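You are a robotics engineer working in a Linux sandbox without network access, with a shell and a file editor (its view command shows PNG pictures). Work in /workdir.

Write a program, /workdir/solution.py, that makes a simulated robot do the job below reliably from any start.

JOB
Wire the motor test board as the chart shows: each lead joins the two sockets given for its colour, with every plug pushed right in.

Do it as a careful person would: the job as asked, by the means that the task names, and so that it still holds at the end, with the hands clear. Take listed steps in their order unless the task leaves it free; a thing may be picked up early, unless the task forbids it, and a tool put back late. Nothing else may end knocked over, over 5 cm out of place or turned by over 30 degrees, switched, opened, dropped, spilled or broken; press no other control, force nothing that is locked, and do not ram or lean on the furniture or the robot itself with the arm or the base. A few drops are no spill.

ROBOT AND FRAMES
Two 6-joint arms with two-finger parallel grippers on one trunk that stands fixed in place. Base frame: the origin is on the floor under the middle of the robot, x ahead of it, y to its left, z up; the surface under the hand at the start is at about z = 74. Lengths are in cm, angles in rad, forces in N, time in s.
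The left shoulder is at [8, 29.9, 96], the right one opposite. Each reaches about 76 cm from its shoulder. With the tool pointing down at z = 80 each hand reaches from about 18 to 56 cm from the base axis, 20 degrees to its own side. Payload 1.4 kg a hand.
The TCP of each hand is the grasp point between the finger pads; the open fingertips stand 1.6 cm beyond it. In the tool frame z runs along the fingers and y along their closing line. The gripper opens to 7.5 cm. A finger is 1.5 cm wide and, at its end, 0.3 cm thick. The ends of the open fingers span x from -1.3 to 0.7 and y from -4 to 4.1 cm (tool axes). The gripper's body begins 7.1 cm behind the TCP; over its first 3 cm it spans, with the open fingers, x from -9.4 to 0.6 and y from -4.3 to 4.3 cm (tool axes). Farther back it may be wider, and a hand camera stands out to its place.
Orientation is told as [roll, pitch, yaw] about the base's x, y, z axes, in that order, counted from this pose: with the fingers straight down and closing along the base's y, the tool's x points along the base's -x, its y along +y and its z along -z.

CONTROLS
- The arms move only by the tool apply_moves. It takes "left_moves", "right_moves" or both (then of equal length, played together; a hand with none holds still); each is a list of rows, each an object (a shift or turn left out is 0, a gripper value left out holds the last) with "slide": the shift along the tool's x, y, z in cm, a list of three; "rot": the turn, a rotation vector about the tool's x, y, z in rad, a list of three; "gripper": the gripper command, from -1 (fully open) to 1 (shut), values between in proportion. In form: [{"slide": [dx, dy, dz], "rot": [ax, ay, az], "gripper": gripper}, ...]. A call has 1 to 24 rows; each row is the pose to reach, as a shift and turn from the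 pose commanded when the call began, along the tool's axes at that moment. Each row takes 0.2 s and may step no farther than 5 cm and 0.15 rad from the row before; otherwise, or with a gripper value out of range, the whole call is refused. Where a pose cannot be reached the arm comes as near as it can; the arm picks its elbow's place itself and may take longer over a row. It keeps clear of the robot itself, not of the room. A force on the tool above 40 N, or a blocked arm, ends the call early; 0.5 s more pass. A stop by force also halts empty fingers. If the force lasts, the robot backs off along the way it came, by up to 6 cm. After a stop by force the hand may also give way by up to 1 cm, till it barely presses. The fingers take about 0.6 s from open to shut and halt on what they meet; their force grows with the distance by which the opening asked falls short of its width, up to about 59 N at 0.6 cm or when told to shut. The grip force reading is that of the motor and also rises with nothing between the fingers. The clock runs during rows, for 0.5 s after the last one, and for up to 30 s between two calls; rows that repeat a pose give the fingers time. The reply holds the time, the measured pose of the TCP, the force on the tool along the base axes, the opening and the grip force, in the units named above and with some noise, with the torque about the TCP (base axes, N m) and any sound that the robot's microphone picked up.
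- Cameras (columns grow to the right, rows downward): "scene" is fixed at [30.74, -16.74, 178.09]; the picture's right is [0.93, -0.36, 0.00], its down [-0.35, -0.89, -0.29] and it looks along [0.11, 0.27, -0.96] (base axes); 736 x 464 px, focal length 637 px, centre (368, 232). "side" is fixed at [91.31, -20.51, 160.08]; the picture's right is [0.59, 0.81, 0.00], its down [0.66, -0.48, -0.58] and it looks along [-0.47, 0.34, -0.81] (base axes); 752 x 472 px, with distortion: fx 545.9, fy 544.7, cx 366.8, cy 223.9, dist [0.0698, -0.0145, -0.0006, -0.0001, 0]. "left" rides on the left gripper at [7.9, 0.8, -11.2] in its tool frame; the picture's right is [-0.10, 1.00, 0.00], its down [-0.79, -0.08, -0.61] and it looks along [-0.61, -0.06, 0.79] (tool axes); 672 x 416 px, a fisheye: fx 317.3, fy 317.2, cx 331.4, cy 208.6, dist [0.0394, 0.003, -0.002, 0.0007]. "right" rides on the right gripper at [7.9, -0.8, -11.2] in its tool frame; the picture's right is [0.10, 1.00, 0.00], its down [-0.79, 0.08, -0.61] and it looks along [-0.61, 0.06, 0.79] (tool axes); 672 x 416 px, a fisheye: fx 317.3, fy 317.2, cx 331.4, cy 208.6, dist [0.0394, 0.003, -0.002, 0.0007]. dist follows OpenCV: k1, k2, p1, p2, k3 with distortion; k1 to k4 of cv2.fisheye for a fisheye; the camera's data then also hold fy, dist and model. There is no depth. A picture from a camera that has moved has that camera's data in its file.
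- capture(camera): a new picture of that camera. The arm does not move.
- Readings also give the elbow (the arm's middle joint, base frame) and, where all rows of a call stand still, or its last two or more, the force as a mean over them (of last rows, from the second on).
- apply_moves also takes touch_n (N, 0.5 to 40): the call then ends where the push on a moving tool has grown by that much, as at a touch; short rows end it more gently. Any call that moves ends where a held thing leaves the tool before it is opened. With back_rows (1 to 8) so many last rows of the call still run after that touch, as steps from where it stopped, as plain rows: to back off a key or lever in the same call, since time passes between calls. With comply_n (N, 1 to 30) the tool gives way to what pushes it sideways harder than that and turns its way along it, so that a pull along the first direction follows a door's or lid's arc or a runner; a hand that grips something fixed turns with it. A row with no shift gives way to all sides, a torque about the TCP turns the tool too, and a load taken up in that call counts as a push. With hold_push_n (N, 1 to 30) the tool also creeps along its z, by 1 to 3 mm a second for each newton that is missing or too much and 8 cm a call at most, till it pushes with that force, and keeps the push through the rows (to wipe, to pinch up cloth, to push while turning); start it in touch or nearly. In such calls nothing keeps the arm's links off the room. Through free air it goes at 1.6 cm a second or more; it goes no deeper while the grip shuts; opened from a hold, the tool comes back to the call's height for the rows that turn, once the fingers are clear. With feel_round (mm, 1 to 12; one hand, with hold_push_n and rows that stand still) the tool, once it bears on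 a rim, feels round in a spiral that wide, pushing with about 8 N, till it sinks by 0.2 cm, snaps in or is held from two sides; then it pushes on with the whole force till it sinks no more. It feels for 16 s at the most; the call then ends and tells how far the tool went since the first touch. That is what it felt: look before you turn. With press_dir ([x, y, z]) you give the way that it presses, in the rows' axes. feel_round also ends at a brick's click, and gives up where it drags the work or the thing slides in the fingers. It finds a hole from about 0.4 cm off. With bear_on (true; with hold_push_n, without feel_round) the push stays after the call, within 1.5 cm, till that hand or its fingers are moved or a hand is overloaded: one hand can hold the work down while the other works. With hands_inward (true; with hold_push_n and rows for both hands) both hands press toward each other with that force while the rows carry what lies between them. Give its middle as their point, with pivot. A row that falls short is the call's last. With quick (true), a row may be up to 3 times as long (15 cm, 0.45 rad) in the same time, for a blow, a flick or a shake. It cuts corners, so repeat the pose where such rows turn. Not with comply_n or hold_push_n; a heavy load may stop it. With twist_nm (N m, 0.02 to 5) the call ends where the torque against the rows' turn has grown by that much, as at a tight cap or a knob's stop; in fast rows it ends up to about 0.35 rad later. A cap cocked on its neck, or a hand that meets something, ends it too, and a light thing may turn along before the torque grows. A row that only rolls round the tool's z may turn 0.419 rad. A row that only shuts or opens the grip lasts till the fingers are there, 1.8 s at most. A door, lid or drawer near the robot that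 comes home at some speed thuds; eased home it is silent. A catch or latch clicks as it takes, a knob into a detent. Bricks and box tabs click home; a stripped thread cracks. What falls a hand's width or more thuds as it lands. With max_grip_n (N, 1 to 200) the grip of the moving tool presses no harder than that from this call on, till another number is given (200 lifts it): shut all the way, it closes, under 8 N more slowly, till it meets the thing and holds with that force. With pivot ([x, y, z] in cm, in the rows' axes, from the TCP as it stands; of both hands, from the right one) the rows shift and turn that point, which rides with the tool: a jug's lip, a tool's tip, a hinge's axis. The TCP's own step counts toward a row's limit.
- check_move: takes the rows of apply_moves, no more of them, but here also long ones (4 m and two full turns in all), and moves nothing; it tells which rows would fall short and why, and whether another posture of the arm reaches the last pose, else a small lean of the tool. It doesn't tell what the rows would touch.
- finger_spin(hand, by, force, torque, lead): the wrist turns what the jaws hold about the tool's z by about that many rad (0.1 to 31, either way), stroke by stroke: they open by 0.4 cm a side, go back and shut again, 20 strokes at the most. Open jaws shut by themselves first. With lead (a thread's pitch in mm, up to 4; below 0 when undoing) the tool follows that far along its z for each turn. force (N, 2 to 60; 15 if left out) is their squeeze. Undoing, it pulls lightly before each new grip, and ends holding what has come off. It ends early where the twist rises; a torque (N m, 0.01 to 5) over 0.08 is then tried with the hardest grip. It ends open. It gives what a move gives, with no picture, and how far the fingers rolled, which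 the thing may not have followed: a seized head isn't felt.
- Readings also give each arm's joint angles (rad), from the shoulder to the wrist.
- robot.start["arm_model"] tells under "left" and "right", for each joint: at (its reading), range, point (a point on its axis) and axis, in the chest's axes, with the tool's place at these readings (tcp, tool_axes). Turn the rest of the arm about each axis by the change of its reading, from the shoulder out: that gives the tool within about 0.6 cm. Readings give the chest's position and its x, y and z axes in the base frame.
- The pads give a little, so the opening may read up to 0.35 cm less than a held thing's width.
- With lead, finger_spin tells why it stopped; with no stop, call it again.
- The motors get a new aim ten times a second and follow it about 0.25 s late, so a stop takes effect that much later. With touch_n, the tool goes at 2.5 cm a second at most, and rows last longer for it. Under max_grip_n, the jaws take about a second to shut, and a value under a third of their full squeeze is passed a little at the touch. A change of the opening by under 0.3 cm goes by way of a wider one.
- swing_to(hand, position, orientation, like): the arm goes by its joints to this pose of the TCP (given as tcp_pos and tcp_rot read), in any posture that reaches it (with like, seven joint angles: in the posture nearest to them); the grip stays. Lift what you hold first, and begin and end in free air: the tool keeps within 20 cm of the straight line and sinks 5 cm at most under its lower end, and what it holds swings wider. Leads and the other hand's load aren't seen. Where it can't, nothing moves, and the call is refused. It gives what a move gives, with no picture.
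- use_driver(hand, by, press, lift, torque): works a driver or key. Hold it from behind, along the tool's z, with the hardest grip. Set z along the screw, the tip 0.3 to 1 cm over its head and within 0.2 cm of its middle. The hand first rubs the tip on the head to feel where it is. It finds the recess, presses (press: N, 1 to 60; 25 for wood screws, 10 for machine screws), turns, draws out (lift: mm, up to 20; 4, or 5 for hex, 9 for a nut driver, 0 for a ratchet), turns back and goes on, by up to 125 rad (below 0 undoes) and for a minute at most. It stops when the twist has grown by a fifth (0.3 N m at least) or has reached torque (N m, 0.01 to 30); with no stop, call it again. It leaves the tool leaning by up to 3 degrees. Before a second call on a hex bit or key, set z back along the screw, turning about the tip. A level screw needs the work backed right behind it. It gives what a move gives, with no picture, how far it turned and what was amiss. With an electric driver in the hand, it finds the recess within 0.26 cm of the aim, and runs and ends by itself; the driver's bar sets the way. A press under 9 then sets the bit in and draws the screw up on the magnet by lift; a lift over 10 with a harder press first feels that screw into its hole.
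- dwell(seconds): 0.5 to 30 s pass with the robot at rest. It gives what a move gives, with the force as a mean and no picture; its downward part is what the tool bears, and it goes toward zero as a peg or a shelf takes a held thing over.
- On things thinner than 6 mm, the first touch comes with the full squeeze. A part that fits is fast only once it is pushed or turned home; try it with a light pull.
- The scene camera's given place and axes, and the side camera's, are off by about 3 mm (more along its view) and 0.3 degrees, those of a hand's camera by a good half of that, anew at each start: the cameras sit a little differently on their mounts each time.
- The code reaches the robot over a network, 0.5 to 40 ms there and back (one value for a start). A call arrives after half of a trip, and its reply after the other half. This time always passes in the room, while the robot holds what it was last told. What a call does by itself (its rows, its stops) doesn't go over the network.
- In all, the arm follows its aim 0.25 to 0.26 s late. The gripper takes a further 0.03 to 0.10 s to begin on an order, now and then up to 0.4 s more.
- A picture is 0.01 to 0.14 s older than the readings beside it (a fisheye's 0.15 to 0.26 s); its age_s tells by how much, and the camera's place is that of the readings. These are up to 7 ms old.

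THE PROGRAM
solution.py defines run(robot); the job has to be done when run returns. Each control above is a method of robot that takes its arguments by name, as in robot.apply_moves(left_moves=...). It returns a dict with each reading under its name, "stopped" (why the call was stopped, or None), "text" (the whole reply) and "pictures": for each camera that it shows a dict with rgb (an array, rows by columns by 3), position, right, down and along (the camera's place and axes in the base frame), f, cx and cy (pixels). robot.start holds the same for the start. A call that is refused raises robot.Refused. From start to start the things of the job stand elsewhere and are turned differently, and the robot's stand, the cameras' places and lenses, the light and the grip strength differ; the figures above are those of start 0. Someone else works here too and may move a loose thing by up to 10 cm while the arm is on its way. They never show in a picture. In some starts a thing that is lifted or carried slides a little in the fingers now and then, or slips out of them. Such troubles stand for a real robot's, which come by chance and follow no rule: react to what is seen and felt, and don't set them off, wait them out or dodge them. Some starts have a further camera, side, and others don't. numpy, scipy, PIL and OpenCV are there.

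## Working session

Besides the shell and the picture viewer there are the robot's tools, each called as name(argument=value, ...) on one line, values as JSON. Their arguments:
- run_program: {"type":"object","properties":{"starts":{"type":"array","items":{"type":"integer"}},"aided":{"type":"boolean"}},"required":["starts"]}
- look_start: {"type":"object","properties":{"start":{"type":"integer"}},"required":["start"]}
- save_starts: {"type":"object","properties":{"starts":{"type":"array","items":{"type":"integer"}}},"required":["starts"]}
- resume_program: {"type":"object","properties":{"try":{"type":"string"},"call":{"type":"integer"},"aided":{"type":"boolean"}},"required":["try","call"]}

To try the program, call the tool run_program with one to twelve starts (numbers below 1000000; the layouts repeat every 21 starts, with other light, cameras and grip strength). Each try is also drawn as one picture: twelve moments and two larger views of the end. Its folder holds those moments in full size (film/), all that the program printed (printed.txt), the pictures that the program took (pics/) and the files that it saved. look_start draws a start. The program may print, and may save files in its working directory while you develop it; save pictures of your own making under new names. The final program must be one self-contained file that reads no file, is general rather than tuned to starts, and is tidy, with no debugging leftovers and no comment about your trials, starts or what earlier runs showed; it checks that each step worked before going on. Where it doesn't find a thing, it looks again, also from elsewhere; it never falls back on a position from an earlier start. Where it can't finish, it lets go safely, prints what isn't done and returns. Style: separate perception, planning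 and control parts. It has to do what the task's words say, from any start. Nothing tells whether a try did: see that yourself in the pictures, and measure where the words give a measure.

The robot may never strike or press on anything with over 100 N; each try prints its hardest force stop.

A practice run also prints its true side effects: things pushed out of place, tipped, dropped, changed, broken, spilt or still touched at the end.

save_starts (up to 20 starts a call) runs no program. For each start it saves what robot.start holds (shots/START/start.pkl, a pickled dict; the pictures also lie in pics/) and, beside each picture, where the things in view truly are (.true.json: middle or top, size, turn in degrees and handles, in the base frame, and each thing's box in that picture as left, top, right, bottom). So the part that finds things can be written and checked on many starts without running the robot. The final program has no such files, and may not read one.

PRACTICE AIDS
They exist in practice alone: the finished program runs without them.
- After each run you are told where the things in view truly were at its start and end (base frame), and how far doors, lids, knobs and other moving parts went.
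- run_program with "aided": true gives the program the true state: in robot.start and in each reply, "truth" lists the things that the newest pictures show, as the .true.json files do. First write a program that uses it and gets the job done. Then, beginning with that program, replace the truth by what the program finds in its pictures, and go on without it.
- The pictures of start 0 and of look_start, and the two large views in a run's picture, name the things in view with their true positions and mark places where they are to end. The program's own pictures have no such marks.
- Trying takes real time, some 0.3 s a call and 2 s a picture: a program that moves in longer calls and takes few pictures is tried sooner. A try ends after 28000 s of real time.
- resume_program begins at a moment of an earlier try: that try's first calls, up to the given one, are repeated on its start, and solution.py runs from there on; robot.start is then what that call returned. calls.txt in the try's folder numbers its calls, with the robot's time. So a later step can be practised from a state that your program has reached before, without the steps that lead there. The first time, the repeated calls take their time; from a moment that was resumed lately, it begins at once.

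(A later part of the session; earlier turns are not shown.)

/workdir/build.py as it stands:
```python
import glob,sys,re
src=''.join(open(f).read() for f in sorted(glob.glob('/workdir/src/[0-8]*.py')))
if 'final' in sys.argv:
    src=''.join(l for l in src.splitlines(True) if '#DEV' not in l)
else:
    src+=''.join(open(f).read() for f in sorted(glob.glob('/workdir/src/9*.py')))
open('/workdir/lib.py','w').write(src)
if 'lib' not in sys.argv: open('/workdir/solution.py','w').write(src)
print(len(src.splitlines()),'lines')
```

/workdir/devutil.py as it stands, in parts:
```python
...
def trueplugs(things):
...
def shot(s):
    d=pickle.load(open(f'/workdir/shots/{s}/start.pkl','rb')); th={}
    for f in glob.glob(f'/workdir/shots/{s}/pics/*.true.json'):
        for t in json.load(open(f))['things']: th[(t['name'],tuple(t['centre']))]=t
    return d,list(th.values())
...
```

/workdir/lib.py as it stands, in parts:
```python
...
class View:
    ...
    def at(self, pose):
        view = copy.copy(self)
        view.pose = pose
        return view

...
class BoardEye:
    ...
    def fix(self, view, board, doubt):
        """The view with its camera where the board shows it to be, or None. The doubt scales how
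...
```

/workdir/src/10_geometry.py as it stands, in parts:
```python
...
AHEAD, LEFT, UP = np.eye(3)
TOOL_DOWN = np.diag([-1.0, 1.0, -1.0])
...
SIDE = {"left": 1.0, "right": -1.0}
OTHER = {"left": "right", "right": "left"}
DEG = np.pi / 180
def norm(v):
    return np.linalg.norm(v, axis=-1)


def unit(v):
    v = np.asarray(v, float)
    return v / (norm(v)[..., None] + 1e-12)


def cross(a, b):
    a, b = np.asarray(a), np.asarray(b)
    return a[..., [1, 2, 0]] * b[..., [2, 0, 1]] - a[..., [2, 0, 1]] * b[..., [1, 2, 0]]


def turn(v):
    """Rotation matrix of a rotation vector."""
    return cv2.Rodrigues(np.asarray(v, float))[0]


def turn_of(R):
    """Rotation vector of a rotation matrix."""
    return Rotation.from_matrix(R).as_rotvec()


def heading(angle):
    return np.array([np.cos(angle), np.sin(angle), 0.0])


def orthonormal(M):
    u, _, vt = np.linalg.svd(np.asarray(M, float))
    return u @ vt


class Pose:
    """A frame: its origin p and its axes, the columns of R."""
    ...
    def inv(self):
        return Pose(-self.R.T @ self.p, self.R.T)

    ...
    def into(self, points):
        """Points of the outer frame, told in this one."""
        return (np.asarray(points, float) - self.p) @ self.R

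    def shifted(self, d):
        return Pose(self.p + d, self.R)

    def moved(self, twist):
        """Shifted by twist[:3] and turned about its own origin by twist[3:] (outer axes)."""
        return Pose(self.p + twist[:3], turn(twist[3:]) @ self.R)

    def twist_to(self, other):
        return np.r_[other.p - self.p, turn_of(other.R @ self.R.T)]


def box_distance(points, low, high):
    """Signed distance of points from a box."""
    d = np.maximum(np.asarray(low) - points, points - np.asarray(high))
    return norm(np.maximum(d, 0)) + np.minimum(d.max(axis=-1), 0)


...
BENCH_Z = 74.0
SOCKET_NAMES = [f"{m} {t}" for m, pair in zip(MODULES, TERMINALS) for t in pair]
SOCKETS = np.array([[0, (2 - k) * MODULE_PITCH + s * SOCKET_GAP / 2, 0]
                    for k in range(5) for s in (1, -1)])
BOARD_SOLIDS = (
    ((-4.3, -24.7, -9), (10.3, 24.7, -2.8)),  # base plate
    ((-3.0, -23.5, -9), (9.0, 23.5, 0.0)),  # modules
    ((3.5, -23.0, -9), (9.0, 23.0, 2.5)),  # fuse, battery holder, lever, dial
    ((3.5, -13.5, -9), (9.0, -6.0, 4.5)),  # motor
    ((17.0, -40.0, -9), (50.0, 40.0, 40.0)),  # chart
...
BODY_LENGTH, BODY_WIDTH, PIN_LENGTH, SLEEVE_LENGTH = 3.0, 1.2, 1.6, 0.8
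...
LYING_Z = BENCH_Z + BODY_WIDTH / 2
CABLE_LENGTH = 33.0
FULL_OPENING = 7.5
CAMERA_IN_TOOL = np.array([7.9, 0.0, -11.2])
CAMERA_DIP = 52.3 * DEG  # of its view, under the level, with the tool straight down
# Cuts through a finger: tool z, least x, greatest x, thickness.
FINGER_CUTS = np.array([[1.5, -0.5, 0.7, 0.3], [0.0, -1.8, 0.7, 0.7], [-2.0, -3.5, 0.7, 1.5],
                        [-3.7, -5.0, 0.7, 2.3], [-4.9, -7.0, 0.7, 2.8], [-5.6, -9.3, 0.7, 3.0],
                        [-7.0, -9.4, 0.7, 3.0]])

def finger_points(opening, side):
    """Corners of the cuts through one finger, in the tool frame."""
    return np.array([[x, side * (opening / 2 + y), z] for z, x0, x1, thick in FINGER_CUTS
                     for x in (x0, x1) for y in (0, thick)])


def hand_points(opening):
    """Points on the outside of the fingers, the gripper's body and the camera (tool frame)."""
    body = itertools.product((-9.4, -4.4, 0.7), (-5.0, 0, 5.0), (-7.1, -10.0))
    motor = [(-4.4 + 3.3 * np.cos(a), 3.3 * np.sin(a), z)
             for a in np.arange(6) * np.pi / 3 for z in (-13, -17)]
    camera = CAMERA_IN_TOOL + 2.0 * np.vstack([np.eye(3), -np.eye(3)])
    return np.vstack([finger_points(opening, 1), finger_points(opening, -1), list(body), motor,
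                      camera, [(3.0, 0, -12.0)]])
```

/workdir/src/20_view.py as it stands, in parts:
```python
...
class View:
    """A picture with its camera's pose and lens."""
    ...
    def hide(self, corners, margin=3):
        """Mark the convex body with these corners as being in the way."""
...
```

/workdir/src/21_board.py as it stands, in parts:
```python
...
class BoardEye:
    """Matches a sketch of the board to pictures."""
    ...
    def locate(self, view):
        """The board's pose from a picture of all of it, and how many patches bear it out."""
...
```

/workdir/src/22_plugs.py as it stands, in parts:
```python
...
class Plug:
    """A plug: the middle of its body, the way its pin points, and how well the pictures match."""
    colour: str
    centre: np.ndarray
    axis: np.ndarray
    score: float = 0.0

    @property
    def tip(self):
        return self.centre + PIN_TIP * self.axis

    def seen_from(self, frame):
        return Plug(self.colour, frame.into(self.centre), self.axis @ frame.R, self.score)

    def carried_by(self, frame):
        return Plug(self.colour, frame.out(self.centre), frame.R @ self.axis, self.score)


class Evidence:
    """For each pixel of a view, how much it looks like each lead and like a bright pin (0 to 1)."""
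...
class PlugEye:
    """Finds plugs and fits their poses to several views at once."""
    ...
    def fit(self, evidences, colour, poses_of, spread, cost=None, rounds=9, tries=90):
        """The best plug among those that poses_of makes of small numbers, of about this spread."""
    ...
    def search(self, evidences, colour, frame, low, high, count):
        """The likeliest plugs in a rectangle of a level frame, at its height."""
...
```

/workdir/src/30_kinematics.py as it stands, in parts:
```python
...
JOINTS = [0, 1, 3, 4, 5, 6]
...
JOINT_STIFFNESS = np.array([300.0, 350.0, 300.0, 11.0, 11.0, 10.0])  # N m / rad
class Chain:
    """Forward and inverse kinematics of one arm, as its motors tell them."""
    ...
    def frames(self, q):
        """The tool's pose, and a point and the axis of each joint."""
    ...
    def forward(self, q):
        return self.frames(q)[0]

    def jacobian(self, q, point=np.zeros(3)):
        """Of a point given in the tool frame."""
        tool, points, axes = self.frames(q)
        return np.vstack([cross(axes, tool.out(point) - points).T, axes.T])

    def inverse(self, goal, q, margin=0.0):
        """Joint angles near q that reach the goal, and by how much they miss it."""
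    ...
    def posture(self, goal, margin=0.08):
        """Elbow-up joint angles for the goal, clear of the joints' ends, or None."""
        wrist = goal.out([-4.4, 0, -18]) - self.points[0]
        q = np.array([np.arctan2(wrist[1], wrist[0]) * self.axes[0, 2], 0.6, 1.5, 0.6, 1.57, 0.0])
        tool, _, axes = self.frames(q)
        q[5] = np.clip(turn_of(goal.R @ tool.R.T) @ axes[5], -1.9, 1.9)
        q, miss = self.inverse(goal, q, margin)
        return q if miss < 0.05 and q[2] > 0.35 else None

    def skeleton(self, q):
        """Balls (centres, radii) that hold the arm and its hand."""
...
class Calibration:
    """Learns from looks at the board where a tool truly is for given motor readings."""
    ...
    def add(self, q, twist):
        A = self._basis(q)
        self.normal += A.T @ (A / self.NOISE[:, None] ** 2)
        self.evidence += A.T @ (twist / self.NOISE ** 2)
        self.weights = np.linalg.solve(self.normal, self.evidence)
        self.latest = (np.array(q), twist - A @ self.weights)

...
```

```bash
cd /workdir; python3 - <<'E'
import re
def sub(path, old, new):
    s=open(path).read(); assert old in s, (path, old); open(path,'w').write(s.replace(old,new))
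sub('src/10_geometry.py','''FINGER_CUTS = np.array([[1.5, -0.5, 0.7, 0.3], [0.0, -1.8, 0.7, 0.7], [-2.0, -3.5, 0.7, 1.5],
                        [-3.7, -5.0, 0.7, 2.3], [-4.9, -7.0, 0.7, 2.8], [-5.6, -9.3, 0.7, 3.0],
                        [-7.0, -9.4, 0.7, 3.0]])''','''FINGER_CUTS = np.array([[1.45, -0.5, 0.7, 0.3], [0.0, -1.8, 0.7, 0.6], [-2.0, -3.5, 0.7, 1.15],
                        [-3.7, -5.0, 0.7, 1.8], [-4.9, -7.0, 0.7, 2.25], [-5.6, -9.3, 0.7, 2.55],
                        [-7.0, -9.4, 0.7, 2.55]])
HAND_BODY = np.array(list(itertools.product((-9.4, -4.4, 0.7), (-4.5, 0, 4.5), (-7.1, -10.0))))
HAND_MOTOR = np.array([(-4.4 + 3.3 * np.cos(a), 3.3 * np.sin(a), z)
                       for a in np.arange(6) * np.pi / 3 for z in (-10, -17)])
HAND_CAMERA = np.vstack([CAMERA_IN_TOOL + 2.0 * np.vstack([np.eye(3), -np.eye(3)]), (1.0, 0, -12.0)])''')
s=open('src/10_geometry.py').read()
s=s[:s.index('def hand_points')]+'''def hand_pieces(opening):
    """The corners of convex pieces that make up a hand, in the tool frame."""
    fingers = [finger_points(opening, side) for side in (1, -1)]
    return [finger[i:i + 8] for finger in fingers for i in range(0, len(finger) - 4, 4)] \\
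        + [HAND_BODY, HAND_MOTOR, HAND_CAMERA]


def hand_points(opening):
    return np.vstack([finger_points(opening, 1), finger_points(opening, -1), HAND_BODY, HAND_MOTOR,
                      HAND_CAMERA])
'''
open('src/10_geometry.py','w').write(s)
sub('src/22_plugs.py','''    def seen_from(self, frame):''','''    @property
    def tail(self):
        return self.centre - (BODY_LENGTH / 2 + SLEEVE_LENGTH) * self.axis

    def seen_from(self, frame):''')
sub('src/30_kinematics.py','''        q = np.array([np.arctan2(wrist[1], wrist[0]) * self.axes[0, 2], 0.6, 1.5, 0.6, 1.57, 0.0])
        tool, _, axes = self.frames(q)
        q[5] = np.clip(turn_of(goal.R @ tool.R.T) @ axes[5], -1.9, 1.9)
        q, miss = self.inverse(goal, q, margin)
        return q if miss < 0.05 and q[2] > 0.35 else None
''','''        for bends in ((0.6, 1.5, 0.6), (0.0, 2.5, -0.4)):
            q = np.array([np.arctan2(wrist[1], wrist[0]) * self.axes[0, 2], *bends, 1.57, 0.0])
            tool, _, axes = self.frames(q)
            q[5] = np.clip(turn_of(goal.R @ tool.R.T) @ axes[5], -1.9, 1.9)
            q, miss = self.inverse(goal, q, margin)
            if miss < 0.05 and q[2] > 0.35:
                return q
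        return None
''')
E
cat > src/40_planning.py <<'E'


# ----------------------------------------------------------------------------------------------
# Planning: poses
# ----------------------------------------------------------------------------------------------

LEAN = 30 * DEG  # of the hand along a lying plug
GRIP_BACK, GRIP_RISE = 0.75, 1.1  # of the TCP, from the middle of the plug
OPENING = 2.5
LOOK_RISE = 4.5  # of the hand over its grasp, for a last look
STATION = np.array([-7.0, 0, 4.0])  # of the pin's tip from its socket, while the plug is measured


def tool_axes(z, x):
    z = unit(z)
    x = unit(x - z * (x @ z))
    return np.array([x, cross(z, x), z]).T


@dataclass(frozen=True)
class Grasp:
    """The hand leans back over the cable, with its camera on the side of the pin. It may be swung
    off the plug's line and heeled over to one side."""
    lean: float = LEAN
    swing: float = 0.0
    heel: float = 0.0

    @property
    def opening(self):
        return OPENING + 0.7 * abs(self.swing)

    @property
    def awkwardness(self):
        return (self.swing / 0.4) ** 2 + (self.heel / 0.25) ** 2 + abs(self.lean - LEAN) / 0.15

    def pose(self, plug):
        axis = turn(self.swing * UP) @ plug.axis
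        up = turn(self.heel * axis) @ unit(UP - axis * axis[2])
        R = tool_axes(axis * np.sin(self.lean) - up * np.cos(self.lean), axis)
        pose = Pose(plug.centre - GRIP_BACK * plug.axis + GRIP_RISE * up, R)
        tips = pose.out([finger_points(self.opening, side)[:4] for side in (1, -1)])
        return pose.shifted(max(0.0, plug.centre[2] - BODY_WIDTH / 2 + 0.1 - tips[..., 2].min()) * UP)


GRASPS = sorted((Grasp(*np.array(angles) * DEG) for angles in itertools.product(
    (30, 26), (0, 10, -10, 20, -20, 30, -30), (0, 8, -8, 16, -16))), key=lambda grasp: grasp.awkwardness)


def well_held(colour):
    """A plug as the plainest grasp holds it, in the tool frame."""
    plug = Plug(colour, LYING_Z * UP, AHEAD)
    return plug.seen_from(Grasp().pose(plug))


def holding_pose(held, tip, yaw, dip=np.pi / 2):
    """The tool's pose in which the held plug has its tip at a point and dips under the level by this
    much, while the hand's camera faces this way."""
    axis = -heading(yaw) * np.cos(dip) - UP * np.sin(dip)
    R = tool_axes(axis, heading(yaw + np.pi / 2)) @ tool_axes(held.axis, LEFT).T
    return Pose(tip - R @ held.tip, R)


def look_pose(eye, target, above, aside=0.0):
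    """The tool's pose with its camera at a point, seeing the target this far above the middle of its
    picture, and turned this far to the left of it."""
    sight = unit(target - eye)
    ahead = turn(aside * UP) @ unit(sight * (1, 1, 0))
    lean = CAMERA_DIP + above - np.arcsin(-sight[2])
    R = tool_axes(ahead * np.sin(lean) - UP * np.cos(lean), -ahead * np.cos(lean) - UP * np.sin(lean))
    return Pose(eye - R @ CAMERA_IN_TOOL, R)


def cable_needed(a, b):
    """About how much cable it takes to join two plugs without a sharp bend."""
    return norm((a.tail - 2.0 * a.axis) - (b.tail - 2.0 * b.axis)) + 4.0


@dataclass
class Stop:
    """A true pose of a tool, and the joints' readings there."""
    pose: Pose
    q: np.ndarray

    def towards(self, other, part):
        return Stop(self.pose.moved(part * self.pose.twist_to(other.pose)), self.q + part * (other.q - self.q))


def paced(ways, stride, swing=0.125):
    """Ways of equal length in steps of at most a stride, a swing and a joint's pace; gentle at the
    ends."""
    def effort(a, b):
        twist = a.pose.twist_to(b.pose)
        return max(norm(twist[:3]) / stride, norm(twist[3:]) / swing, np.abs(a.q - b.q).max() / 0.2, 1e-6)
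    total = np.r_[0, np.cumsum(np.max([list(map(effort, way, way[1:])) for way in ways.values()], axis=0))]
    steps = np.r_[0.5, np.ones(int(total[-1])), 0.5]
    marks = np.interp(np.cumsum(steps)[:-1] / steps.sum() * total[-1], total, np.arange(len(total)))
    return {hand: [way[int(at)].towards(way[int(at) + 1], at % 1) for at in marks] + way[-1:]
            for hand, way in ways.items()}


# ----------------------------------------------------------------------------------------------
# Planning: room, routes and the order of the work
# ----------------------------------------------------------------------------------------------

class Planner:
    """Knows the board and what stands in it, and plans for both arms."""

    def __init__(self, arms, board):
        self.arms, self.board = arms, board
        self.seated = {}  # the colour in each filled socket

    @property
    def yaw(self):
        return turn_of(self.board.R)[2]

    def socket(self, index):
        return self.board.out(SOCKETS[index])

    def standing(self, colour, index):
        """A plug as it stands in a socket."""
        return Plug(colour, self.socket(index) + BODY_LENGTH / 2 * UP, -UP)

    def room(self, pose, opening, held=None):
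        """The least distance of a hand and its plug from the board, the plugs in it and the bench."""
        points = pose.out(np.vstack([hand_points(opening)] + ([held.tip] if held else [])))
        solids = BOARD_SOLIDS + tuple((SOCKETS[i] - (0.8, 0.8, 0), SOCKETS[i] + (0.8, 0.8, 5)) for i in self.seated)
        low, high = np.array(solids).transpose(1, 0, 2)
        fingertips = norm(points - pose.p) < 4.5
        return min(box_distance(self.board.into(points)[:, None], low, high).min(),
                   (points[:, 2] - BENCH_Z + 2.0 * fingertips).min())

    def stop(self, hand, pose, margin=0.05):
        """The stop at a pose, or None if that is out of reach."""
        arm = self.arms[hand]
        q = arm.chain.posture(pose, 0.0)
        if q is None:
            return None
        q, miss = arm.chain.inverse(arm.as_read(pose, q), q, margin)
        return Stop(pose, q) if miss < 0.05 else None

    def here(self, hand):
        return Stop(self.arms[hand].pose, self.arms[hand].q)

    def apart(self, stops):
        """The gap between the two arms."""
        (a, ra), (b, rb) = (self.arms[hand].chain.skeleton(stops[hand].q) for hand in HANDS)
        return (norm(a[:, None] - b) - ra[:, None] - rb).min()

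    def clear_of(self, hand, stop, others, gap=2.0):
        return all(self.apart({hand: stop, OTHER[hand]: other}) > gap for other in others)

    def cable_used(self, stops):
        """The most cable that a held plug needs to the other end of its lead, where that is fast."""
        held = [arm.held.carried_by(stops[hand].pose) for hand, arm in self.arms.items() if arm.held]
        ends = held + [self.standing(colour, index) for index, colour in self.seated.items()]
        return max((cable_needed(a, b) for a in held for b in ends if a is not b and a.colour == b.colour),
                   default=0.0)

    def route(self, hand, goal):
        """Stops on a way that keeps clear of the board. The TCP goes straight, or over a hump, while
        the tool turns as the joints would."""
        arm, start, best = self.arms[hand], self.here(hand), None

        def room(stop):
            return self.room(stop.pose, min(arm.opening, OPENING + 0.5), arm.held)
        need = min(2.0, room(start), room(goal)) - 0.2
        s = np.linspace(0, 1, 25)
        joints = start.q + s[:, None] * (goal.q - start.q)
        first, last = (turn_of(stop.pose.R @ arm.chain.forward(stop.q).R.T) for stop in (start, goal))
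        turns = [turn(first + t * (last - first)) @ arm.chain.forward(q).R for t, q in zip(s, joints)]
        for hump in (0, 3 * UP, 6 * UP - 2 * AHEAD, 10 * UP - 4 * AHEAD):
            line = start.pose.p + s[:, None] * (goal.pose.p - start.pose.p) + np.sin(np.pi * s)[:, None] * hump
            stops = []
            for p, R, q in zip(line, turns, joints):
                q, miss = arm.chain.inverse(arm.as_read(Pose(p, R), q), q, 0.04)
                stops.append(Stop(Pose(p, R) if miss < 0.05 else arm.as_true(arm.chain.forward(q), q), q))
            stops[0], stops[-1] = start, goal
            least = min(map(room, stops))
            if best is None or least > best[0]:
                best = least, stops
            if least >= need:
                break
        return best[1]

    def journey(self, goals, stride):
        """For each hand, a stop a row to its goal. One is held back for as long as it takes to keep
        the arms apart and the cable slack. None if that can't be had."""
        routes = {hand: self.route(hand, goals[hand]) if hand in goals else [self.here(hand)] * 25
                  for hand in HANDS}
        ends = [{hand: routes[hand][i] for hand in HANDS} for i in (0, -1)]
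        gap = min(2.0, *map(self.apart, ends)) - 1.5
        cable = max(CABLE_LENGTH - 1.0, *map(self.cable_used, ends)) + 0.5
        for wait, late in itertools.product((0, 4, 8, 14, 24), HANDS):
            ways = {hand: route[:1] * wait + route if hand == late else route + route[-1:] * wait
                    for hand, route in routes.items()}
            moments = [dict(zip(ways, stops)) for stops in zip(*ways.values())]
            if all(self.apart(stops) >= gap and self.cable_used(stops) <= cable for stops in moments):
                return paced({hand: ways[hand] for hand in goals}, stride)
        return None

    def survey(self, hand, shift=(0, 0, 0)):
        """High over the leads, looking at them and at the board."""
        for back in (29, 27, 25, 22, 19):
            for height in (33, 30, 27):
                eye = self.board.out(np.array([-back, SIDE[hand] * 15, height]) + shift)
                stop = self.stop(hand, look_pose(eye, eye + self.board.R @ (1, 0, -1), -5 * DEG))
                if stop:
                    return stop
        return self.aside(hand)

    def aside(self, hand):
        return self.stop(hand, Pose((33, SIDE[hand] * 40, 97), TOOL_DOWN))

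    def watch(self, hand, target, holder):
        """From beside a held plug, clear of the stops of the arm that holds it."""
        for distance, rise, swing in itertools.product((25, 28, 32), (28, 36), (6, 18, -6, 30)):
            way = turn(SIDE[hand] * swing * DEG * UP) @ self.board.R @ (SIDE[hand] * LEFT)
            eye = target + distance * (way * np.cos(rise * DEG) + UP * np.sin(rise * DEG))
            stop = self.stop(hand, look_pose(eye, target, 17 * DEG, -SIDE[hand] * 13 * DEG))
            if (stop and self.room(stop.pose, OPENING, self.arms[hand].held) > 2.0
                    and self.clear_of(hand, stop, holder, 1.5)):
                return stop
        return None

    def approach(self, hand, held, index):
        """How a plug is brought to a socket: the way the hand faces, and the stops of both hands
        while it is measured. None if that can't be done."""
        for yaw in self.yaw - SIDE[hand] * np.array([0, 10, -10, 20, 30, 40]) * DEG:
            station = self.socket(index) + self.board.R @ STATION
            before = self.stop(hand, holding_pose(held, station, yaw))
            home = self.stop(hand, holding_pose(held, self.socket(index) - PIN_LENGTH * UP, yaw), 0.2)
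            if before and home and self.room(home.pose, OPENING) > 0:
                watch = self.watch(OTHER[hand], station, (before, home))
                if watch:
                    return yaw, {hand: before, OTHER[hand]: watch}
        return None

    def grasp(self, hand, plug, grasps=GRASPS):
        """The plainest grasp that has room and is in reach, or None."""
        for grasp in grasps:
            pose = grasp.pose(plug)
            if (self.room(pose, grasp.opening) > 0.5 and self.stop(hand, pose)
                    and self.stop(hand, pose.shifted(LOOK_RISE * UP))):
                return grasp
        return None

    def make_way(self, hand, others):
        """A stop clear of these stops of the other arm. A hand with a plug tips outward with it."""
        arm = self.arms[hand]
        if arm.held:
            plug = arm.held.carried_by(arm.pose)
            yaw = np.arctan2(-arm.pose.R[0, 1] * -1, -arm.pose.R[1, 1] * -1) * -1
            options = [self.stop(hand, holding_pose(
                arm.held, np.r_[plug.tip[:2], BENCH_Z + 2.5] + inward * dip * heading(yaw) - back * AHEAD, yaw, dip))
                for dip, inward, back in itertools.product(np.array([25, 40, 55, 70]) * DEG, (4, 0, -6), (0, 3))]
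        else:
            options = [self.here(hand), self.survey(hand), self.aside(hand)]
        return next((stop for stop in options if stop and self.room(stop.pose, OPENING, arm.held) > 1.0
                     and self.clear_of(hand, stop, others, 3.0)), None)
E
python3 - <<'E'
s=open('/workdir/src/40_planning.py').read()
s=s.replace("yaw = np.arctan2(-arm.pose.R[0, 1] * -1, -arm.pose.R[1, 1] * -1) * -1","yaw = np.arctan2(-arm.pose.R[0, 1], arm.pose.R[1, 1])")
open('/workdir/src/40_planning.py','w').write(s)
E
cat > src/50_control.py <<'E'


# ----------------------------------------------------------------------------------------------
# Control
# ----------------------------------------------------------------------------------------------

MAX_ROWS = 24


class Trouble(Exception):
    """A step didn't work; the message says what was seen or felt."""


class Arm:
    """The state of one arm: what it reads, what it was told, where it truly is and what it holds."""

    def __init__(self, hand, start):
        chest = Pose(start["chest position"], orthonormal(np.array(start["chest axes"]).T))
        self.hand = hand
        self.chain = Chain(start["arm_model"][hand], chest)
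        self.calibration = Calibration(self.chain)
        self.update(start)
        self.command = self.read
        self.mount = self.read.inv() * View(start["pictures"][hand]).pose
        self.held = None  # a plug, in the tool frame

    def update(self, reply):
        def reading(name):
            return np.array(reply[f"{self.hand}_{name}"], float)
        self.read = Pose(reading("tcp_pos"),
                         Rotation.from_euler("xyz", reading("tcp_rot")).as_matrix() @ TOOL_DOWN)
        self.joint_angles = reading("joint angles")
        self.q = self.joint_angles[JOINTS]
        self.opening = float(reading("opening"))

    @property
    def pose(self):
        return self.as_true(self.read, self.q)

    def as_true(self, read, q):
        return read.moved(self.calibration.twist(q))

    def as_read(self, pose, q):
        return pose.moved(-self.calibration.twist(q))

    def pushing(self, read, point, force):
        """The command under which the soft joints rest at this reading while a point of the tool
        pushes with this force."""
        q, _ = self.chain.inverse(read, self.q)
        torque = self.chain.jacobian(q, point)[:3].T @ force / 100
        return read.moved(self.chain.forward(q).twist_to(
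            self.chain.forward(q + torque / JOINT_STIFFNESS)))


def steps_between(a, b, stride, swing=0.13):
    """Poses from a (left out) to b that lie no more than a stride and a swing apart."""
    twist = a.twist_to(b)
    n = int(max(norm(twist[:3]) / stride, norm(twist[3:]) / swing)) + 1
    return [a.moved(twist * (i + 1) / n) for i in range(n)]


class Rig:
    """Both arms and the cameras."""

    def __init__(self, robot):
        self.robot = robot
        self.arms = {hand: Arm(hand, robot.start) for hand in HANDS}

    def _note(self, reply):
        for arm in self.arms.values():
            arm.update(reply)

    def play(self, tracks, grips=None, rest=0):
        """Command the hands through poses, a row each; returns what was heard on the way."""
        grips, heard = grips or {}, ""
        tracks = {hand: list(tracks.get(hand, [])) or [self.arms[hand].command]
                  for hand in HANDS if hand in tracks or hand in grips}
        for hand, track in tracks.items():
            track[:1] = steps_between(self.arms[hand].command, track[0], 4.0, 0.14)
        length = max(map(len, tracks.values())) + rest
        for first in range(0, length, MAX_ROWS):
            rows = range(first, min(first + MAX_ROWS, length))
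            parts = {hand: [track[min(i, len(track) - 1)] for i in rows] for hand, track in tracks.items()}
            reply = self.robot.apply_moves(**{f"{hand}_moves": self._rows(hand, part, grips.get(hand))
                                              for hand, part in parts.items()})
            heard += str(reply.get("heard", ""))
            self._note(reply)
            for hand, part in parts.items():
                self.arms[hand].command = self.arms[hand].read if reply["stopped"] else part[-1]
            if reply["stopped"]:
                raise Trouble(f"a move ended early ({reply['stopped']})")
        return heard

    def _rows(self, hand, poses, opening):
        origin, rows = self.arms[hand].command.inv(), []
        for pose in poses:
            step = origin * pose
            rows.append({"slide": step.p.tolist(), "rot": turn_of(step.R).tolist()})
            if opening is not None:
                rows[-1]["gripper"] = float(np.clip(1 - 2 * opening / FULL_OPENING, -1, 1))
        return rows

    def follow(self, ways, grips=None, rest=2):
        """Go through stops, a row each."""
        self.play({hand: [self.arms[hand].as_read(stop.pose, stop.q) for stop in way]
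                   for hand, way in ways.items()}, grips, rest)

    def anchor(self, hand):
        """Rows count from a command that isn't told; a swing to where the hand is makes it known."""
        arm = self.arms[hand]
        arm.command = arm.read
        self._note(self.robot.swing_to(
            hand=hand, position=arm.read.p.tolist(), like=arm.joint_angles.tolist(),
            orientation=Rotation.from_matrix(arm.read.R @ TOOL_DOWN).as_euler("xyz").tolist()))

    def nudge(self, hand, goal, stride=1.5, rest=1):
        """A short straight move by as much as the tool truly lacks to the goal."""
        arm = self.arms[hand]
        command = arm.command.moved(arm.read.twist_to(arm.as_read(goal, arm.q)))
        self.play({hand: steps_between(arm.command, command, stride)}, rest=rest)

    def shift(self, hand, by, stride=1.5, rest=1):
        command = self.arms[hand].command
        self.play({hand: steps_between(command, command.shifted(by), stride)}, rest=rest)

    def aim(self, hand, point, target, within, tries=5):
        """Shift the tool till a point of it is at the target; the joints stick, so it takes tries."""
        arm = self.arms[hand]
        for _ in range(tries):
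            lack = target - arm.pose.out(point)
            if norm(lack * (1, 1, 0.5)) < within:
                break
            self.shift(hand, lack * (1.0 if norm(lack) > 0.4 else 0.8))

    def push(self, hand, read, point, force, rest=2):
        """Let a point of the tool push with a force, the tool resting at this reading."""
        arm = self.arms[hand]
        return self.play({hand: steps_between(arm.command, arm.pushing(read, point, force), 0.6)}, rest=rest)

    def grip(self, hand, opening):
        self.play({}, {hand: opening}, rest=1)

    def picture(self, camera):
        """A new view; that of a hand is placed where the hand is thought to be, with both hands
        marked as being in the way."""
        view = View(self.robot.capture(camera=camera)["pictures"][camera])
        if camera in self.arms:
            arm = self.arms[camera]
            arm.read = view.pose * arm.mount.inv()
            view = view.at(arm.pose * arm.mount)
        return view

    def hide_hands(self, view, camera, margin=3):
        """The view with the hands marked as being in the way."""
        view = view.at(view.pose)
        view.hidden = np.zeros_like(view.hidden)
        for hand, arm in self.arms.items():
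            for piece in hand_pieces(arm.opening)[:-1 if hand == camera else None]:
                view.hide(arm.pose.out(piece), margin)
        return view
E
cat > src/60_job.py <<'E'


# ----------------------------------------------------------------------------------------------
# The job
# ----------------------------------------------------------------------------------------------

CHART = {"red": (0, 2), "yellow": (1, 4), "green": (5, 8), "blue": (6, 9), "black": (3, 7)}


class Job:
    def __init__(self, robot):
        self.rig = Rig(robot)
        self.arms = self.rig.arms
        self.board_eye, self.plug_eye = BoardEye(), PlugEye()
        self.planner = None

    def find_board(self, pictures):
        found = [self.board_eye.locate(View(pictures[camera])) for camera in ("scene", "side") if camera in pictures]
        board, support = max(found, key=lambda item: item[1])
        note("board", board=board.p, support=[f[1] for f in found])  #DEV
        self.planner = Planner(self.arms, board)

    def look(self, hand):
        """A view from a hand. Where the board shows in it, it also tells where that hand is."""
        arm, view = self.arms[hand], self.rig.hide_hands(self.rig.picture(hand), hand)
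        for doubt in (1.2, 3.0) if arm.calibration.latest else (3.0, 5.0):
            fixed = self.board_eye.fix(view, self.planner.board, doubt)
            if fixed:
                arm.calibration.add(arm.q, arm.read.twist_to(fixed.pose * arm.mount.inv()))
                break
        note_look(self, hand, view, fixed)  #DEV
        return fixed or view, fixed is not None

    def travel(self, goals, grips=None, stride=3.5):
        ways = self.planner.journey(goals, stride) if all(goals.values()) else None
        if not ways:
            raise Trouble("there is no free way for the hands")
        self.rig.follow(ways, grips)

    def survey(self):
        self.travel({hand: self.planner.survey(hand) for hand in HANDS}, {hand: OPENING for hand in HANDS})
        return [Evidence(self.look(hand)[0], 40) for hand in HANDS]

    def find_plugs(self, evidences, colour):
        frame = Pose(np.r_[self.planner.board.p[:2], LYING_Z + 0.1], self.planner.board.R)
        plugs = self.plug_eye.search(evidences, colour, frame, (-31, -40), (-4, 29), 5 if colour == "black" else 3)
        note_plugs("found", plugs)  #DEV
        return plugs

    def pick(self, hand, plug):
        arm, planner = self.arms[hand], self.planner
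        for _ in range(4):
            grasp = planner.grasp(hand, plug)
            if not grasp:
                raise Trouble(f"the {hand} hand has no room to take the {plug.colour} plug")
            stops = [planner.stop(hand, grasp.pose(plug).shifted(rise * UP)) for rise in (LOOK_RISE, 0)]
            self.travel({hand: stops[0], OTHER[hand]: planner.make_way(OTHER[hand], stops)}, {hand: grasp.opening})
            evidence = Evidence(self.look(hand)[0], 19)
            frame = Pose(np.r_[plug.centre[:2], LYING_Z], np.eye(3))
            found = self.plug_eye.search([evidence], plug.colour, frame, (-12, -12), (12, 12), 2)
            note_plugs("close", found)  #DEV
            if not found or found[0].score < 0.35:
                raise Trouble(f"the {plug.colour} plug isn't where it was")
            before, plug = plug, found[0]
            if norm(plug.centre - before.centre) < 1.2 and plug.axis @ before.axis > np.cos(12 * DEG):
                break
        grasp = planner.grasp(hand, plug) or grasp
        pose = grasp.pose(plug)
        self.rig.nudge(hand, pose.shifted(1.6 * UP))
        self.rig.aim(hand, np.zeros(3), pose.p + 1.6 * UP, 0.15, 2)
        self.rig.aim(hand, np.zeros(3), pose.p, 0.12, 2)
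        note("grasp", angles=np.degrees([grasp.lean, grasp.swing, grasp.heel]), error=pose.twist_to(arm.pose))  #DEV
        self.rig.grip(hand, 0)
        held = plug.seen_from(arm.pose)
        arm.held = Plug(plug.colour, held.centre * (1, 0, 1), unit(held.axis * (1, 0, 1)))
        self.rig.shift(hand, 2.5 * UP - 0.7 * plug.axis)
        note("held", opening=arm.opening, centre=arm.held.centre, axis=arm.held.axis)  #DEV
        if not 0.85 < arm.opening < 1.35:
            raise Trouble(f"the fingers closed to {arm.opening:.1f} cm, which isn't a plug's width")
        self.look(hand)  #DEV

    def measure(self, hand):
        """Find how the plug sits in the fingers."""
        arm = self.arms[hand]
        views = {camera: self.look(camera)[0] for camera in HANDS}
        evidences = [Evidence(self.rig.hide_hands(view, camera, 1), norm(view.pose.p - arm.pose.p))
                     for camera, view in views.items()]
        plug = self.plug_eye.in_hand(evidences, arm.held, arm.pose)
        note_held(self, hand, plug, views)  #DEV
        arm.held = plug.seen_from(arm.pose)

    def hover(self, hand, index, yaw, offset):
        arm, target = self.arms[hand], self.planner.socket(index) + offset
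        self.rig.nudge(hand, holding_pose(arm.held, target + 2.0 * UP, yaw), stride=2.0, rest=2)
        self.look(hand)
        self.rig.nudge(hand, holding_pose(arm.held, target + 0.7 * UP, yaw))
        for _ in range(3):
            self.rig.aim(hand, arm.held.tip, target + 0.7 * UP, 0.08)
            self.look(hand)
            note_tip(self, hand, index)  #DEV
            if norm((arm.pose.out(arm.held.tip) - target)[:2]) < 0.15:
                break
        self.rig.aim(hand, arm.held.tip, target + 0.15 * UP, 0.08)
        note_tip(self, hand, index)  #DEV

    def press(self, hand, index):
        """Push the plug in, harder by steps; whether it went home."""
        arm, heard = self.arms[hand], ""
        R, tip = arm.read.R, arm.held.tip
        level = arm.read.out(tip)[2] - (arm.pose.out(tip) - self.planner.socket(index))[2]
        for force in (2, 4, 6, 8, 10, 12, 14):
            read = Pose(arm.read.out(tip) - 0.1 * UP - R @ tip, R)
            heard += self.rig.push(hand, read, tip, -force * UP)
            depth = level - arm.read.out(tip)[2]
            note("push", force=force, depth=depth, heard=heard, tip=arm.pose.out(tip) - self.planner.socket(index))  #DEV
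            if force >= 6 and depth < 0.09 * force - 0.05:
                break
            if "snap" in heard and force >= 12:
                break
        self.rig.push(hand, arm.read.shifted(0.3 * UP), tip, np.zeros(3))
        return "snap" in heard or depth > 1.8

    def plug_in(self, hand, index):
        arm, planner = self.arms[hand], self.planner
        approach = planner.approach(hand, arm.held, index)
        if not approach:
            raise Trouble(f"the {hand} hand can't bring its plug to {SOCKET_NAMES[index]}")
        yaw, stops = approach
        self.travel(stops, stride=2.5)
        self.measure(hand)
        for offset in (0, 0.25, -0.25):
            self.hover(hand, index, yaw, offset * heading(yaw))
            if self.press(hand, index):
                break
            self.rig.shift(hand, 1.5 * UP)
        else:
            raise Trouble(f"the {arm.held.colour} plug didn't go into {SOCKET_NAMES[index]}")
        self.rig.grip(hand, OPENING)
        planner.seated[index], arm.held = arm.held.colour, None
        self.rig.shift(hand, -7 * heading(yaw) + 3 * UP, stride=2.0, rest=2)
        self.look(hand)
        note_tip(self, hand, index)  #DEV

    def do(self):
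        if not self.planner:  #DEV
            self.begin()  #DEV
        while len(self.planner.seated) < 10:
            checkpoint(self)  #DEV
            evidences = self.survey()
            leads = {colour: sorted(self.find_plugs(evidences, colour)[:2], key=lambda plug: -plug.centre[1])
                     for colour in CHART if colour not in self.planner.seated.values()}
            colour = max(leads, key=lambda colour: sum(plug.centre[0] for plug in leads[colour]))
            for hand, plug in zip(HANDS, leads[colour]):
                self.pick(hand, plug)
            for hand, index in zip(HANDS, CHART[colour]):
                self.plug_in(hand, index)
        self.survey()

    def begin(self):
        self.find_board(self.rig.robot.start["pictures"])
        for hand in HANDS:
            self.rig.anchor(hand)


def run(robot):
    Job(robot).do()
E
cat >> src/22_plugs.py <<'E'

    def in_hand(self, evidences, held, tool):
        """The pose of a plug between the fingers of a tool, near a guess in the tool frame."""
        def poses_of(x):
            depth = cross(held.axis, LEFT)
            axes = unit(held.axis + x[:, 3:4] * depth + x[:, 4:] * LEFT)
            centres = held.centre + x[:, :1] * held.axis + x[:, 1:2] * depth + x[:, 2:3] * LEFT
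            return tool.out(centres + 1.5 * (held.axis - axes)), axes @ tool.R.T
        return self.fit(evidences, held.colour, poses_of, [0.3, 0.3, 0.15, 0.1, 0.02], rounds=12)
E
cat > src/90_dev.py <<'E'


# ---- development layer
import os, pickle, time, traceback, glob, json
np.set_printoptions(precision=2, suppress=True, linewidth=200)
class D:
    calls = 0; truth = []; t = 0; log = []; t0 = time.time(); pic = {}; robot = None
class Spy:
    def __init__(s, robot): s.r = robot; s.start = robot.start; s.Refused = robot.Refused; D.truth = robot.start.get('truth', [])
    def __getattr__(s, name):
        def f(**kw):
            r = getattr(s.r, name)(**kw); D.calls += 1; D.t = r.get('time', D.t); D.truth = r.get('truth', D.truth)
            if name == 'capture': D.pic[kw['camera']] = D.calls
            extra = [l for l in r['text'].split('\n') if l and not l.startswith(('left_', 'right_', 'time', 'chest', 'left joints a', 'right joints a', 'taken', 'heard: snap'))]
            if name != 'capture' and (extra or r.get('stopped')): print('   !', D.calls, name, r.get('stopped'), extra)
            D.log.append(('call', D.calls, name, kw, {k: v for k, v in r.items() if k not in ('pictures', 'text')}))
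            return r
        return f
def fmt(v): return str(np.round(v, 2)) if isinstance(v, (np.ndarray, float)) else str(v)
def note(kind, **kw):
    print(f'[{D.calls} t{D.t:.0f} r{time.time()-D.t0:.0f}]', kind, *[f'{k}={fmt(v)}' for k, v in kw.items()])
def true_plug(colour, near):
    ts = [t for t in D.truth if t['name'] == colour + ' plug']
    return min(ts, key=lambda t: norm(np.array(t['centre']) - near)) if ts else None
def note_look(job, hand, view, fixed):
    arm = job.arms[hand]; v = fixed or view
    D.log.append(('look', D.calls, hand, (v.pose.p, v.pose.R), fixed is not None, {h: (a.pose.p, a.pose.R, a.opening, a.held and (a.held.colour, a.held.centre, a.held.axis), a.q, a.read.p, a.read.R) for h, a in job.arms.items()}, dict(job.planner.seated), (job.planner.board.p, job.planner.board.R), D.truth))
    if fixed:
        tw = (view.pose * arm.mount.inv()).twist_to(fixed.pose * arm.mount.inv())
        if norm(tw[:3]) > 0.4 or fixed.dev[2].sum() < 10: note('look ' + hand, n=int(fixed.dev[2].sum()), d=tw[:3], a=np.degrees(tw[3:]))
    else: note('look ' + hand + ' NOFIX')
def note_plugs(kind, plugs):
    out = []
    for p in plugs:
        t = true_plug(p.colour, p.centre)
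        if p.score > 0.25: out.append(f"{p.centre.round(1)}h{np.degrees(np.arctan2(p.axis[1], p.axis[0])):.0f} s{p.score:.2f}" + (f" e{(p.centre + .4 * p.axis - t['centre']).round(1)}" if t else ''))
    note(kind + ' ' + (plugs[0].colour if plugs else '-') + ' ' + ' | '.join(out))
def note_held(job, hand, plug, views):
    arm = job.arms[hand]; h = plug.seen_from(arm.pose); t = true_plug(plug.colour, plug.centre)
    D.log.append(('held', D.calls, hand, dict(D.pic), (h.centre, h.axis)))
    note('inhand ' + hand, s=plug.score, parts=plug.parts, dtip=h.tip - arm.held.tip, tip=h.tip, pitch=float(np.degrees(np.arctan2(h.axis[2], h.axis[0]))), tilt=float(np.degrees(np.arccos(-plug.axis[2]))), truth=t and (plug.centre + .4 * plug.axis - t['centre'], t['tilt']))
def note_tip(job, hand, index):
    arm = job.arms[hand]; s = job.planner.socket(index); col = arm.held.colour if arm.held else job.planner.seated.get(index); t = col and true_plug(col, s)
    note(f'tip {index}', est=arm.pose.out(arm.held.tip) - s if arm.held else None, truth=t and (t['centre'], t['tilt']))
def checkpoint(job):
    robot = job.rig.robot; job.rig.robot = None; eyes = job.board_eye, job.plug_eye; job.board_eye = job.plug_eye = None
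    import cloudless
    cloudless.dump((D.calls, D.t, job), f'ck_{D.calls}.pkl')
    job.rig.robot = robot; job.board_eye, job.plug_eye = eyes; note('checkpoint'); save_log()
def save_log(): pickle.dump(D.log, open('log.pkl', 'wb'))
_run = run
def run(robot):
    import sys; sys.path.insert(0, '/workdir'); import cloudless
    spy = Spy(robot)
    try:
        if robot.start.get('time', 1) > 0 or 'time' not in robot.start:
            D.calls, D.t, job = cloudless.load(open('/workdir/resume.txt').read().strip(), globals())
            job.rig.robot = spy; job.board_eye, job.plug_eye = BoardEye(), PlugEye(); job.do()
        else: _run(spy)
    except Exception: traceback.print_exc(file=sys.stdout)
    finally: note('end'); save_log()
E
cat > cloudless.py <<'E'
"""Pickle objects whose classes live in a module that can't be imported."""
import pickle
NAMES={'Job','Rig','Arm','Chain','Calibration','Pose','Planner','Plug','Stop','Grasp','Lead','Skills','Sight'}
class P(pickle.Pickler):
    def persistent_id(s,o): return o.__name__ if isinstance(o,type) and o.__name__ in NAMES else None
def dump(o,f): P(open(f,'wb')).dump(o)
def load(f,g):
    u=type('U',(pickle.Unpickler,),{'persistent_load':lambda s,n:g[n]})(open(f,'rb')); return u.load()
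E
python3 build.py; cat > /tmp/t11.py <<'E'
import sys; sys.path.insert(0,'/workdir')
from devutil import *
B={0:(54.5,11.5),1:(49.5,1.5),2:(54.5,1.5),3:(54.5,-3.5),4:(49.5,6.5),5:(54.5,1.5),6:(49.5,-3.5),7:(49.5,6.5),8:(44.5,6.5),9:(49.5,1.5),10:(54.5,11.5),11:(44.5,11.5),12:(44.5,11.5),13:(44.5,-3.5),14:(54.5,-3.5),15:(54.5,-8.5),16:(49.5,11.5),17:(54.5,1.5),18:(49.5,6.5),19:(49.5,1.5),20:(44.5,11.5)}
def put(P,goals):
    for h,s in goals.items(): a=P.arms[h]; a.q=s.q; a.read=s.pose
def go(P,goals,tag,out):
    if not all(goals.values()): out.append(tag+':nostop'); return False
    w=P.journey(goals,3.0)
    if not w: out.append(tag+':noway')
    else: P.rows+=len(next(iter(w.values())))
    put(P,goals); return True
for s in map(int,sys.argv[1:]) if len(sys.argv)>1 else B:
    t=time.time(); d,th=shot(s); tp=trueplugs(th); arms={h:Arm(h,d) for h in HANDS}; P=Planner(arms,Pose([*B[s],78],np.eye(3))); out=[]; P.rows=0
    for a in arms.values(): a.opening=2.5
    leads={c:sorted([Plug(c,p,a) for cc,p,a in tp if cc==c and a is not None],key=lambda p:-p.centre[1]) for c in CHART}
    for c in sorted(leads,key=lambda c:-np.mean([p.centre[0] for p in leads[c]])):
        if len(leads[c])<2: out.append(c+' unknown'); continue
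        go(P,{h:P.survey(h) for h in HANDS},c+' survey',out)
        for h,p in zip(HANDS,leads[c]):
            g=P.grasp(h,p)
            if not g: out.append(f'{c} {h} nograsp {P.board.into(p.centre).round()} {p.axis.round(2)}'); arms[h].held=well_held(c); continue
            if g.awkwardness>.6: out.append(f'{c} {h} {np.degrees([g.lean,g.swing,g.heel]).round()}')
            st=[P.stop(h,g.pose(p).shifted(r*UP)) for r in (LOOK_RISE,0)]
            go(P,{h:st[0],OTHER[h]:P.make_way(OTHER[h],st)},f'{c} {h} pick',out)
            arms[h].held=well_held(c); put(P,{h:P.stop(h,g.pose(p).shifted(2.5*UP-.7*p.axis)) or st[0]})
        for h,i in zip(HANDS,CHART[c]):
            ap=P.approach(h,arms[h].held,i)
            if not ap: out.append(f'{c} {h} noapproach')
            else:
                go(P,ap[1],f'{c} {h} carry',out); put(P,{h:P.stop(h,holding_pose(arms[h].held,P.socket(i)+[-7,0,1.4],ap[0]))})
            arms[h].held=None; P.seated[i]=c
    print(s,B[s],P.rows,'%.0fs'%(time.time()-t),out,flush=True)
E
python3 /tmp/t11.py
```

```text
1347 lines
0 (54.5, 11.5) 383 2s ['green right carry:noway', 'blue right carry:noway']
1 (49.5, 1.5) 365 1s ['green right carry:noway', 'blue right carry:noway', 'red right carry:noway']
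2 (54.5, 1.5) 411 2s ['green right carry:noway']
3 (54.5, -3.5) 422 2s ['green right nograsp [ -6. -21.  -3.] [ 0.12 -0.99  0.  ]', 'red left [ 30. -20.  -8.]', 'yellow right carry:noway']
4 (49.5, 6.5) 373 2s ['green left nograsp [-6. 18. -3.] [0.04 1.   0.  ]', 'green right carry:noway', 'blue right carry:noway']
5 (54.5, 1.5) 407 2s ['green right carry:noway']
6 (49.5, -3.5) 365 2s ['green right carry:noway', 'blue right carry:noway', 'red right carry:noway']
7 (49.5, 6.5) 396 2s ['green right carry:noway', 'blue right carry:noway']
8 (44.5, 6.5) 365 2s ['green right carry:noway', 'red right carry:noway', 'blue right carry:noway']
9 (49.5, 1.5) 348 2s ['green left [ 30. -10. -16.]', 'green right nograsp [ -6. -20.  -3.] [ 0. -1.  0.]', 'green right carry:noway', 'blue right carry:noway', 'red right carry:noway']
10 (54.5, 11.5) 380 2s ['green right nograsp [ -6. -19.  -3.] [ 0. -1.  0.]', 'green right carry:noway', 'blue right carry:noway']
11 (44.5, 11.5) 414 2s ['green left [26.  0. -8.]', 'blue right carry:noway']
12 (44.5, 11.5) 419 2s ['blue right carry:noway']
13 (44.5, -3.5) 370 2s ['green right carry:noway', 'red right carry:noway', 'blue right carry:noway']
14 (54.5, -3.5) 424 2s ['yellow right carry:noway']
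15 (54.5, -8.5) 420 2s ['yellow left [ 26. -10.  -8.]', 'yellow right nograsp [ -6. -26.  -3.] [ 0.12 -0.99  0.  ]', 'yellow right carry:noway', 'black left [ 26. -10.  -8.]']
16 (49.5, 11.5) 355 2s ['green right carry:noway', 'red right carry:noway', 'blue right carry:noway']
17 (54.5, 1.5) 412 2s ['green right carry:noway']
18 (49.5, 6.5) 391 2s ['green right carry:noway', 'blue right carry:noway']
19 (49.5, 1.5) 364 2s ['green right carry:noway', 'red right carry:noway', 'blue right carry:noway']
20 (44.5, 11.5) 419 2s ['green right [30. 20.  8.]', 'blue right carry:noway']
```

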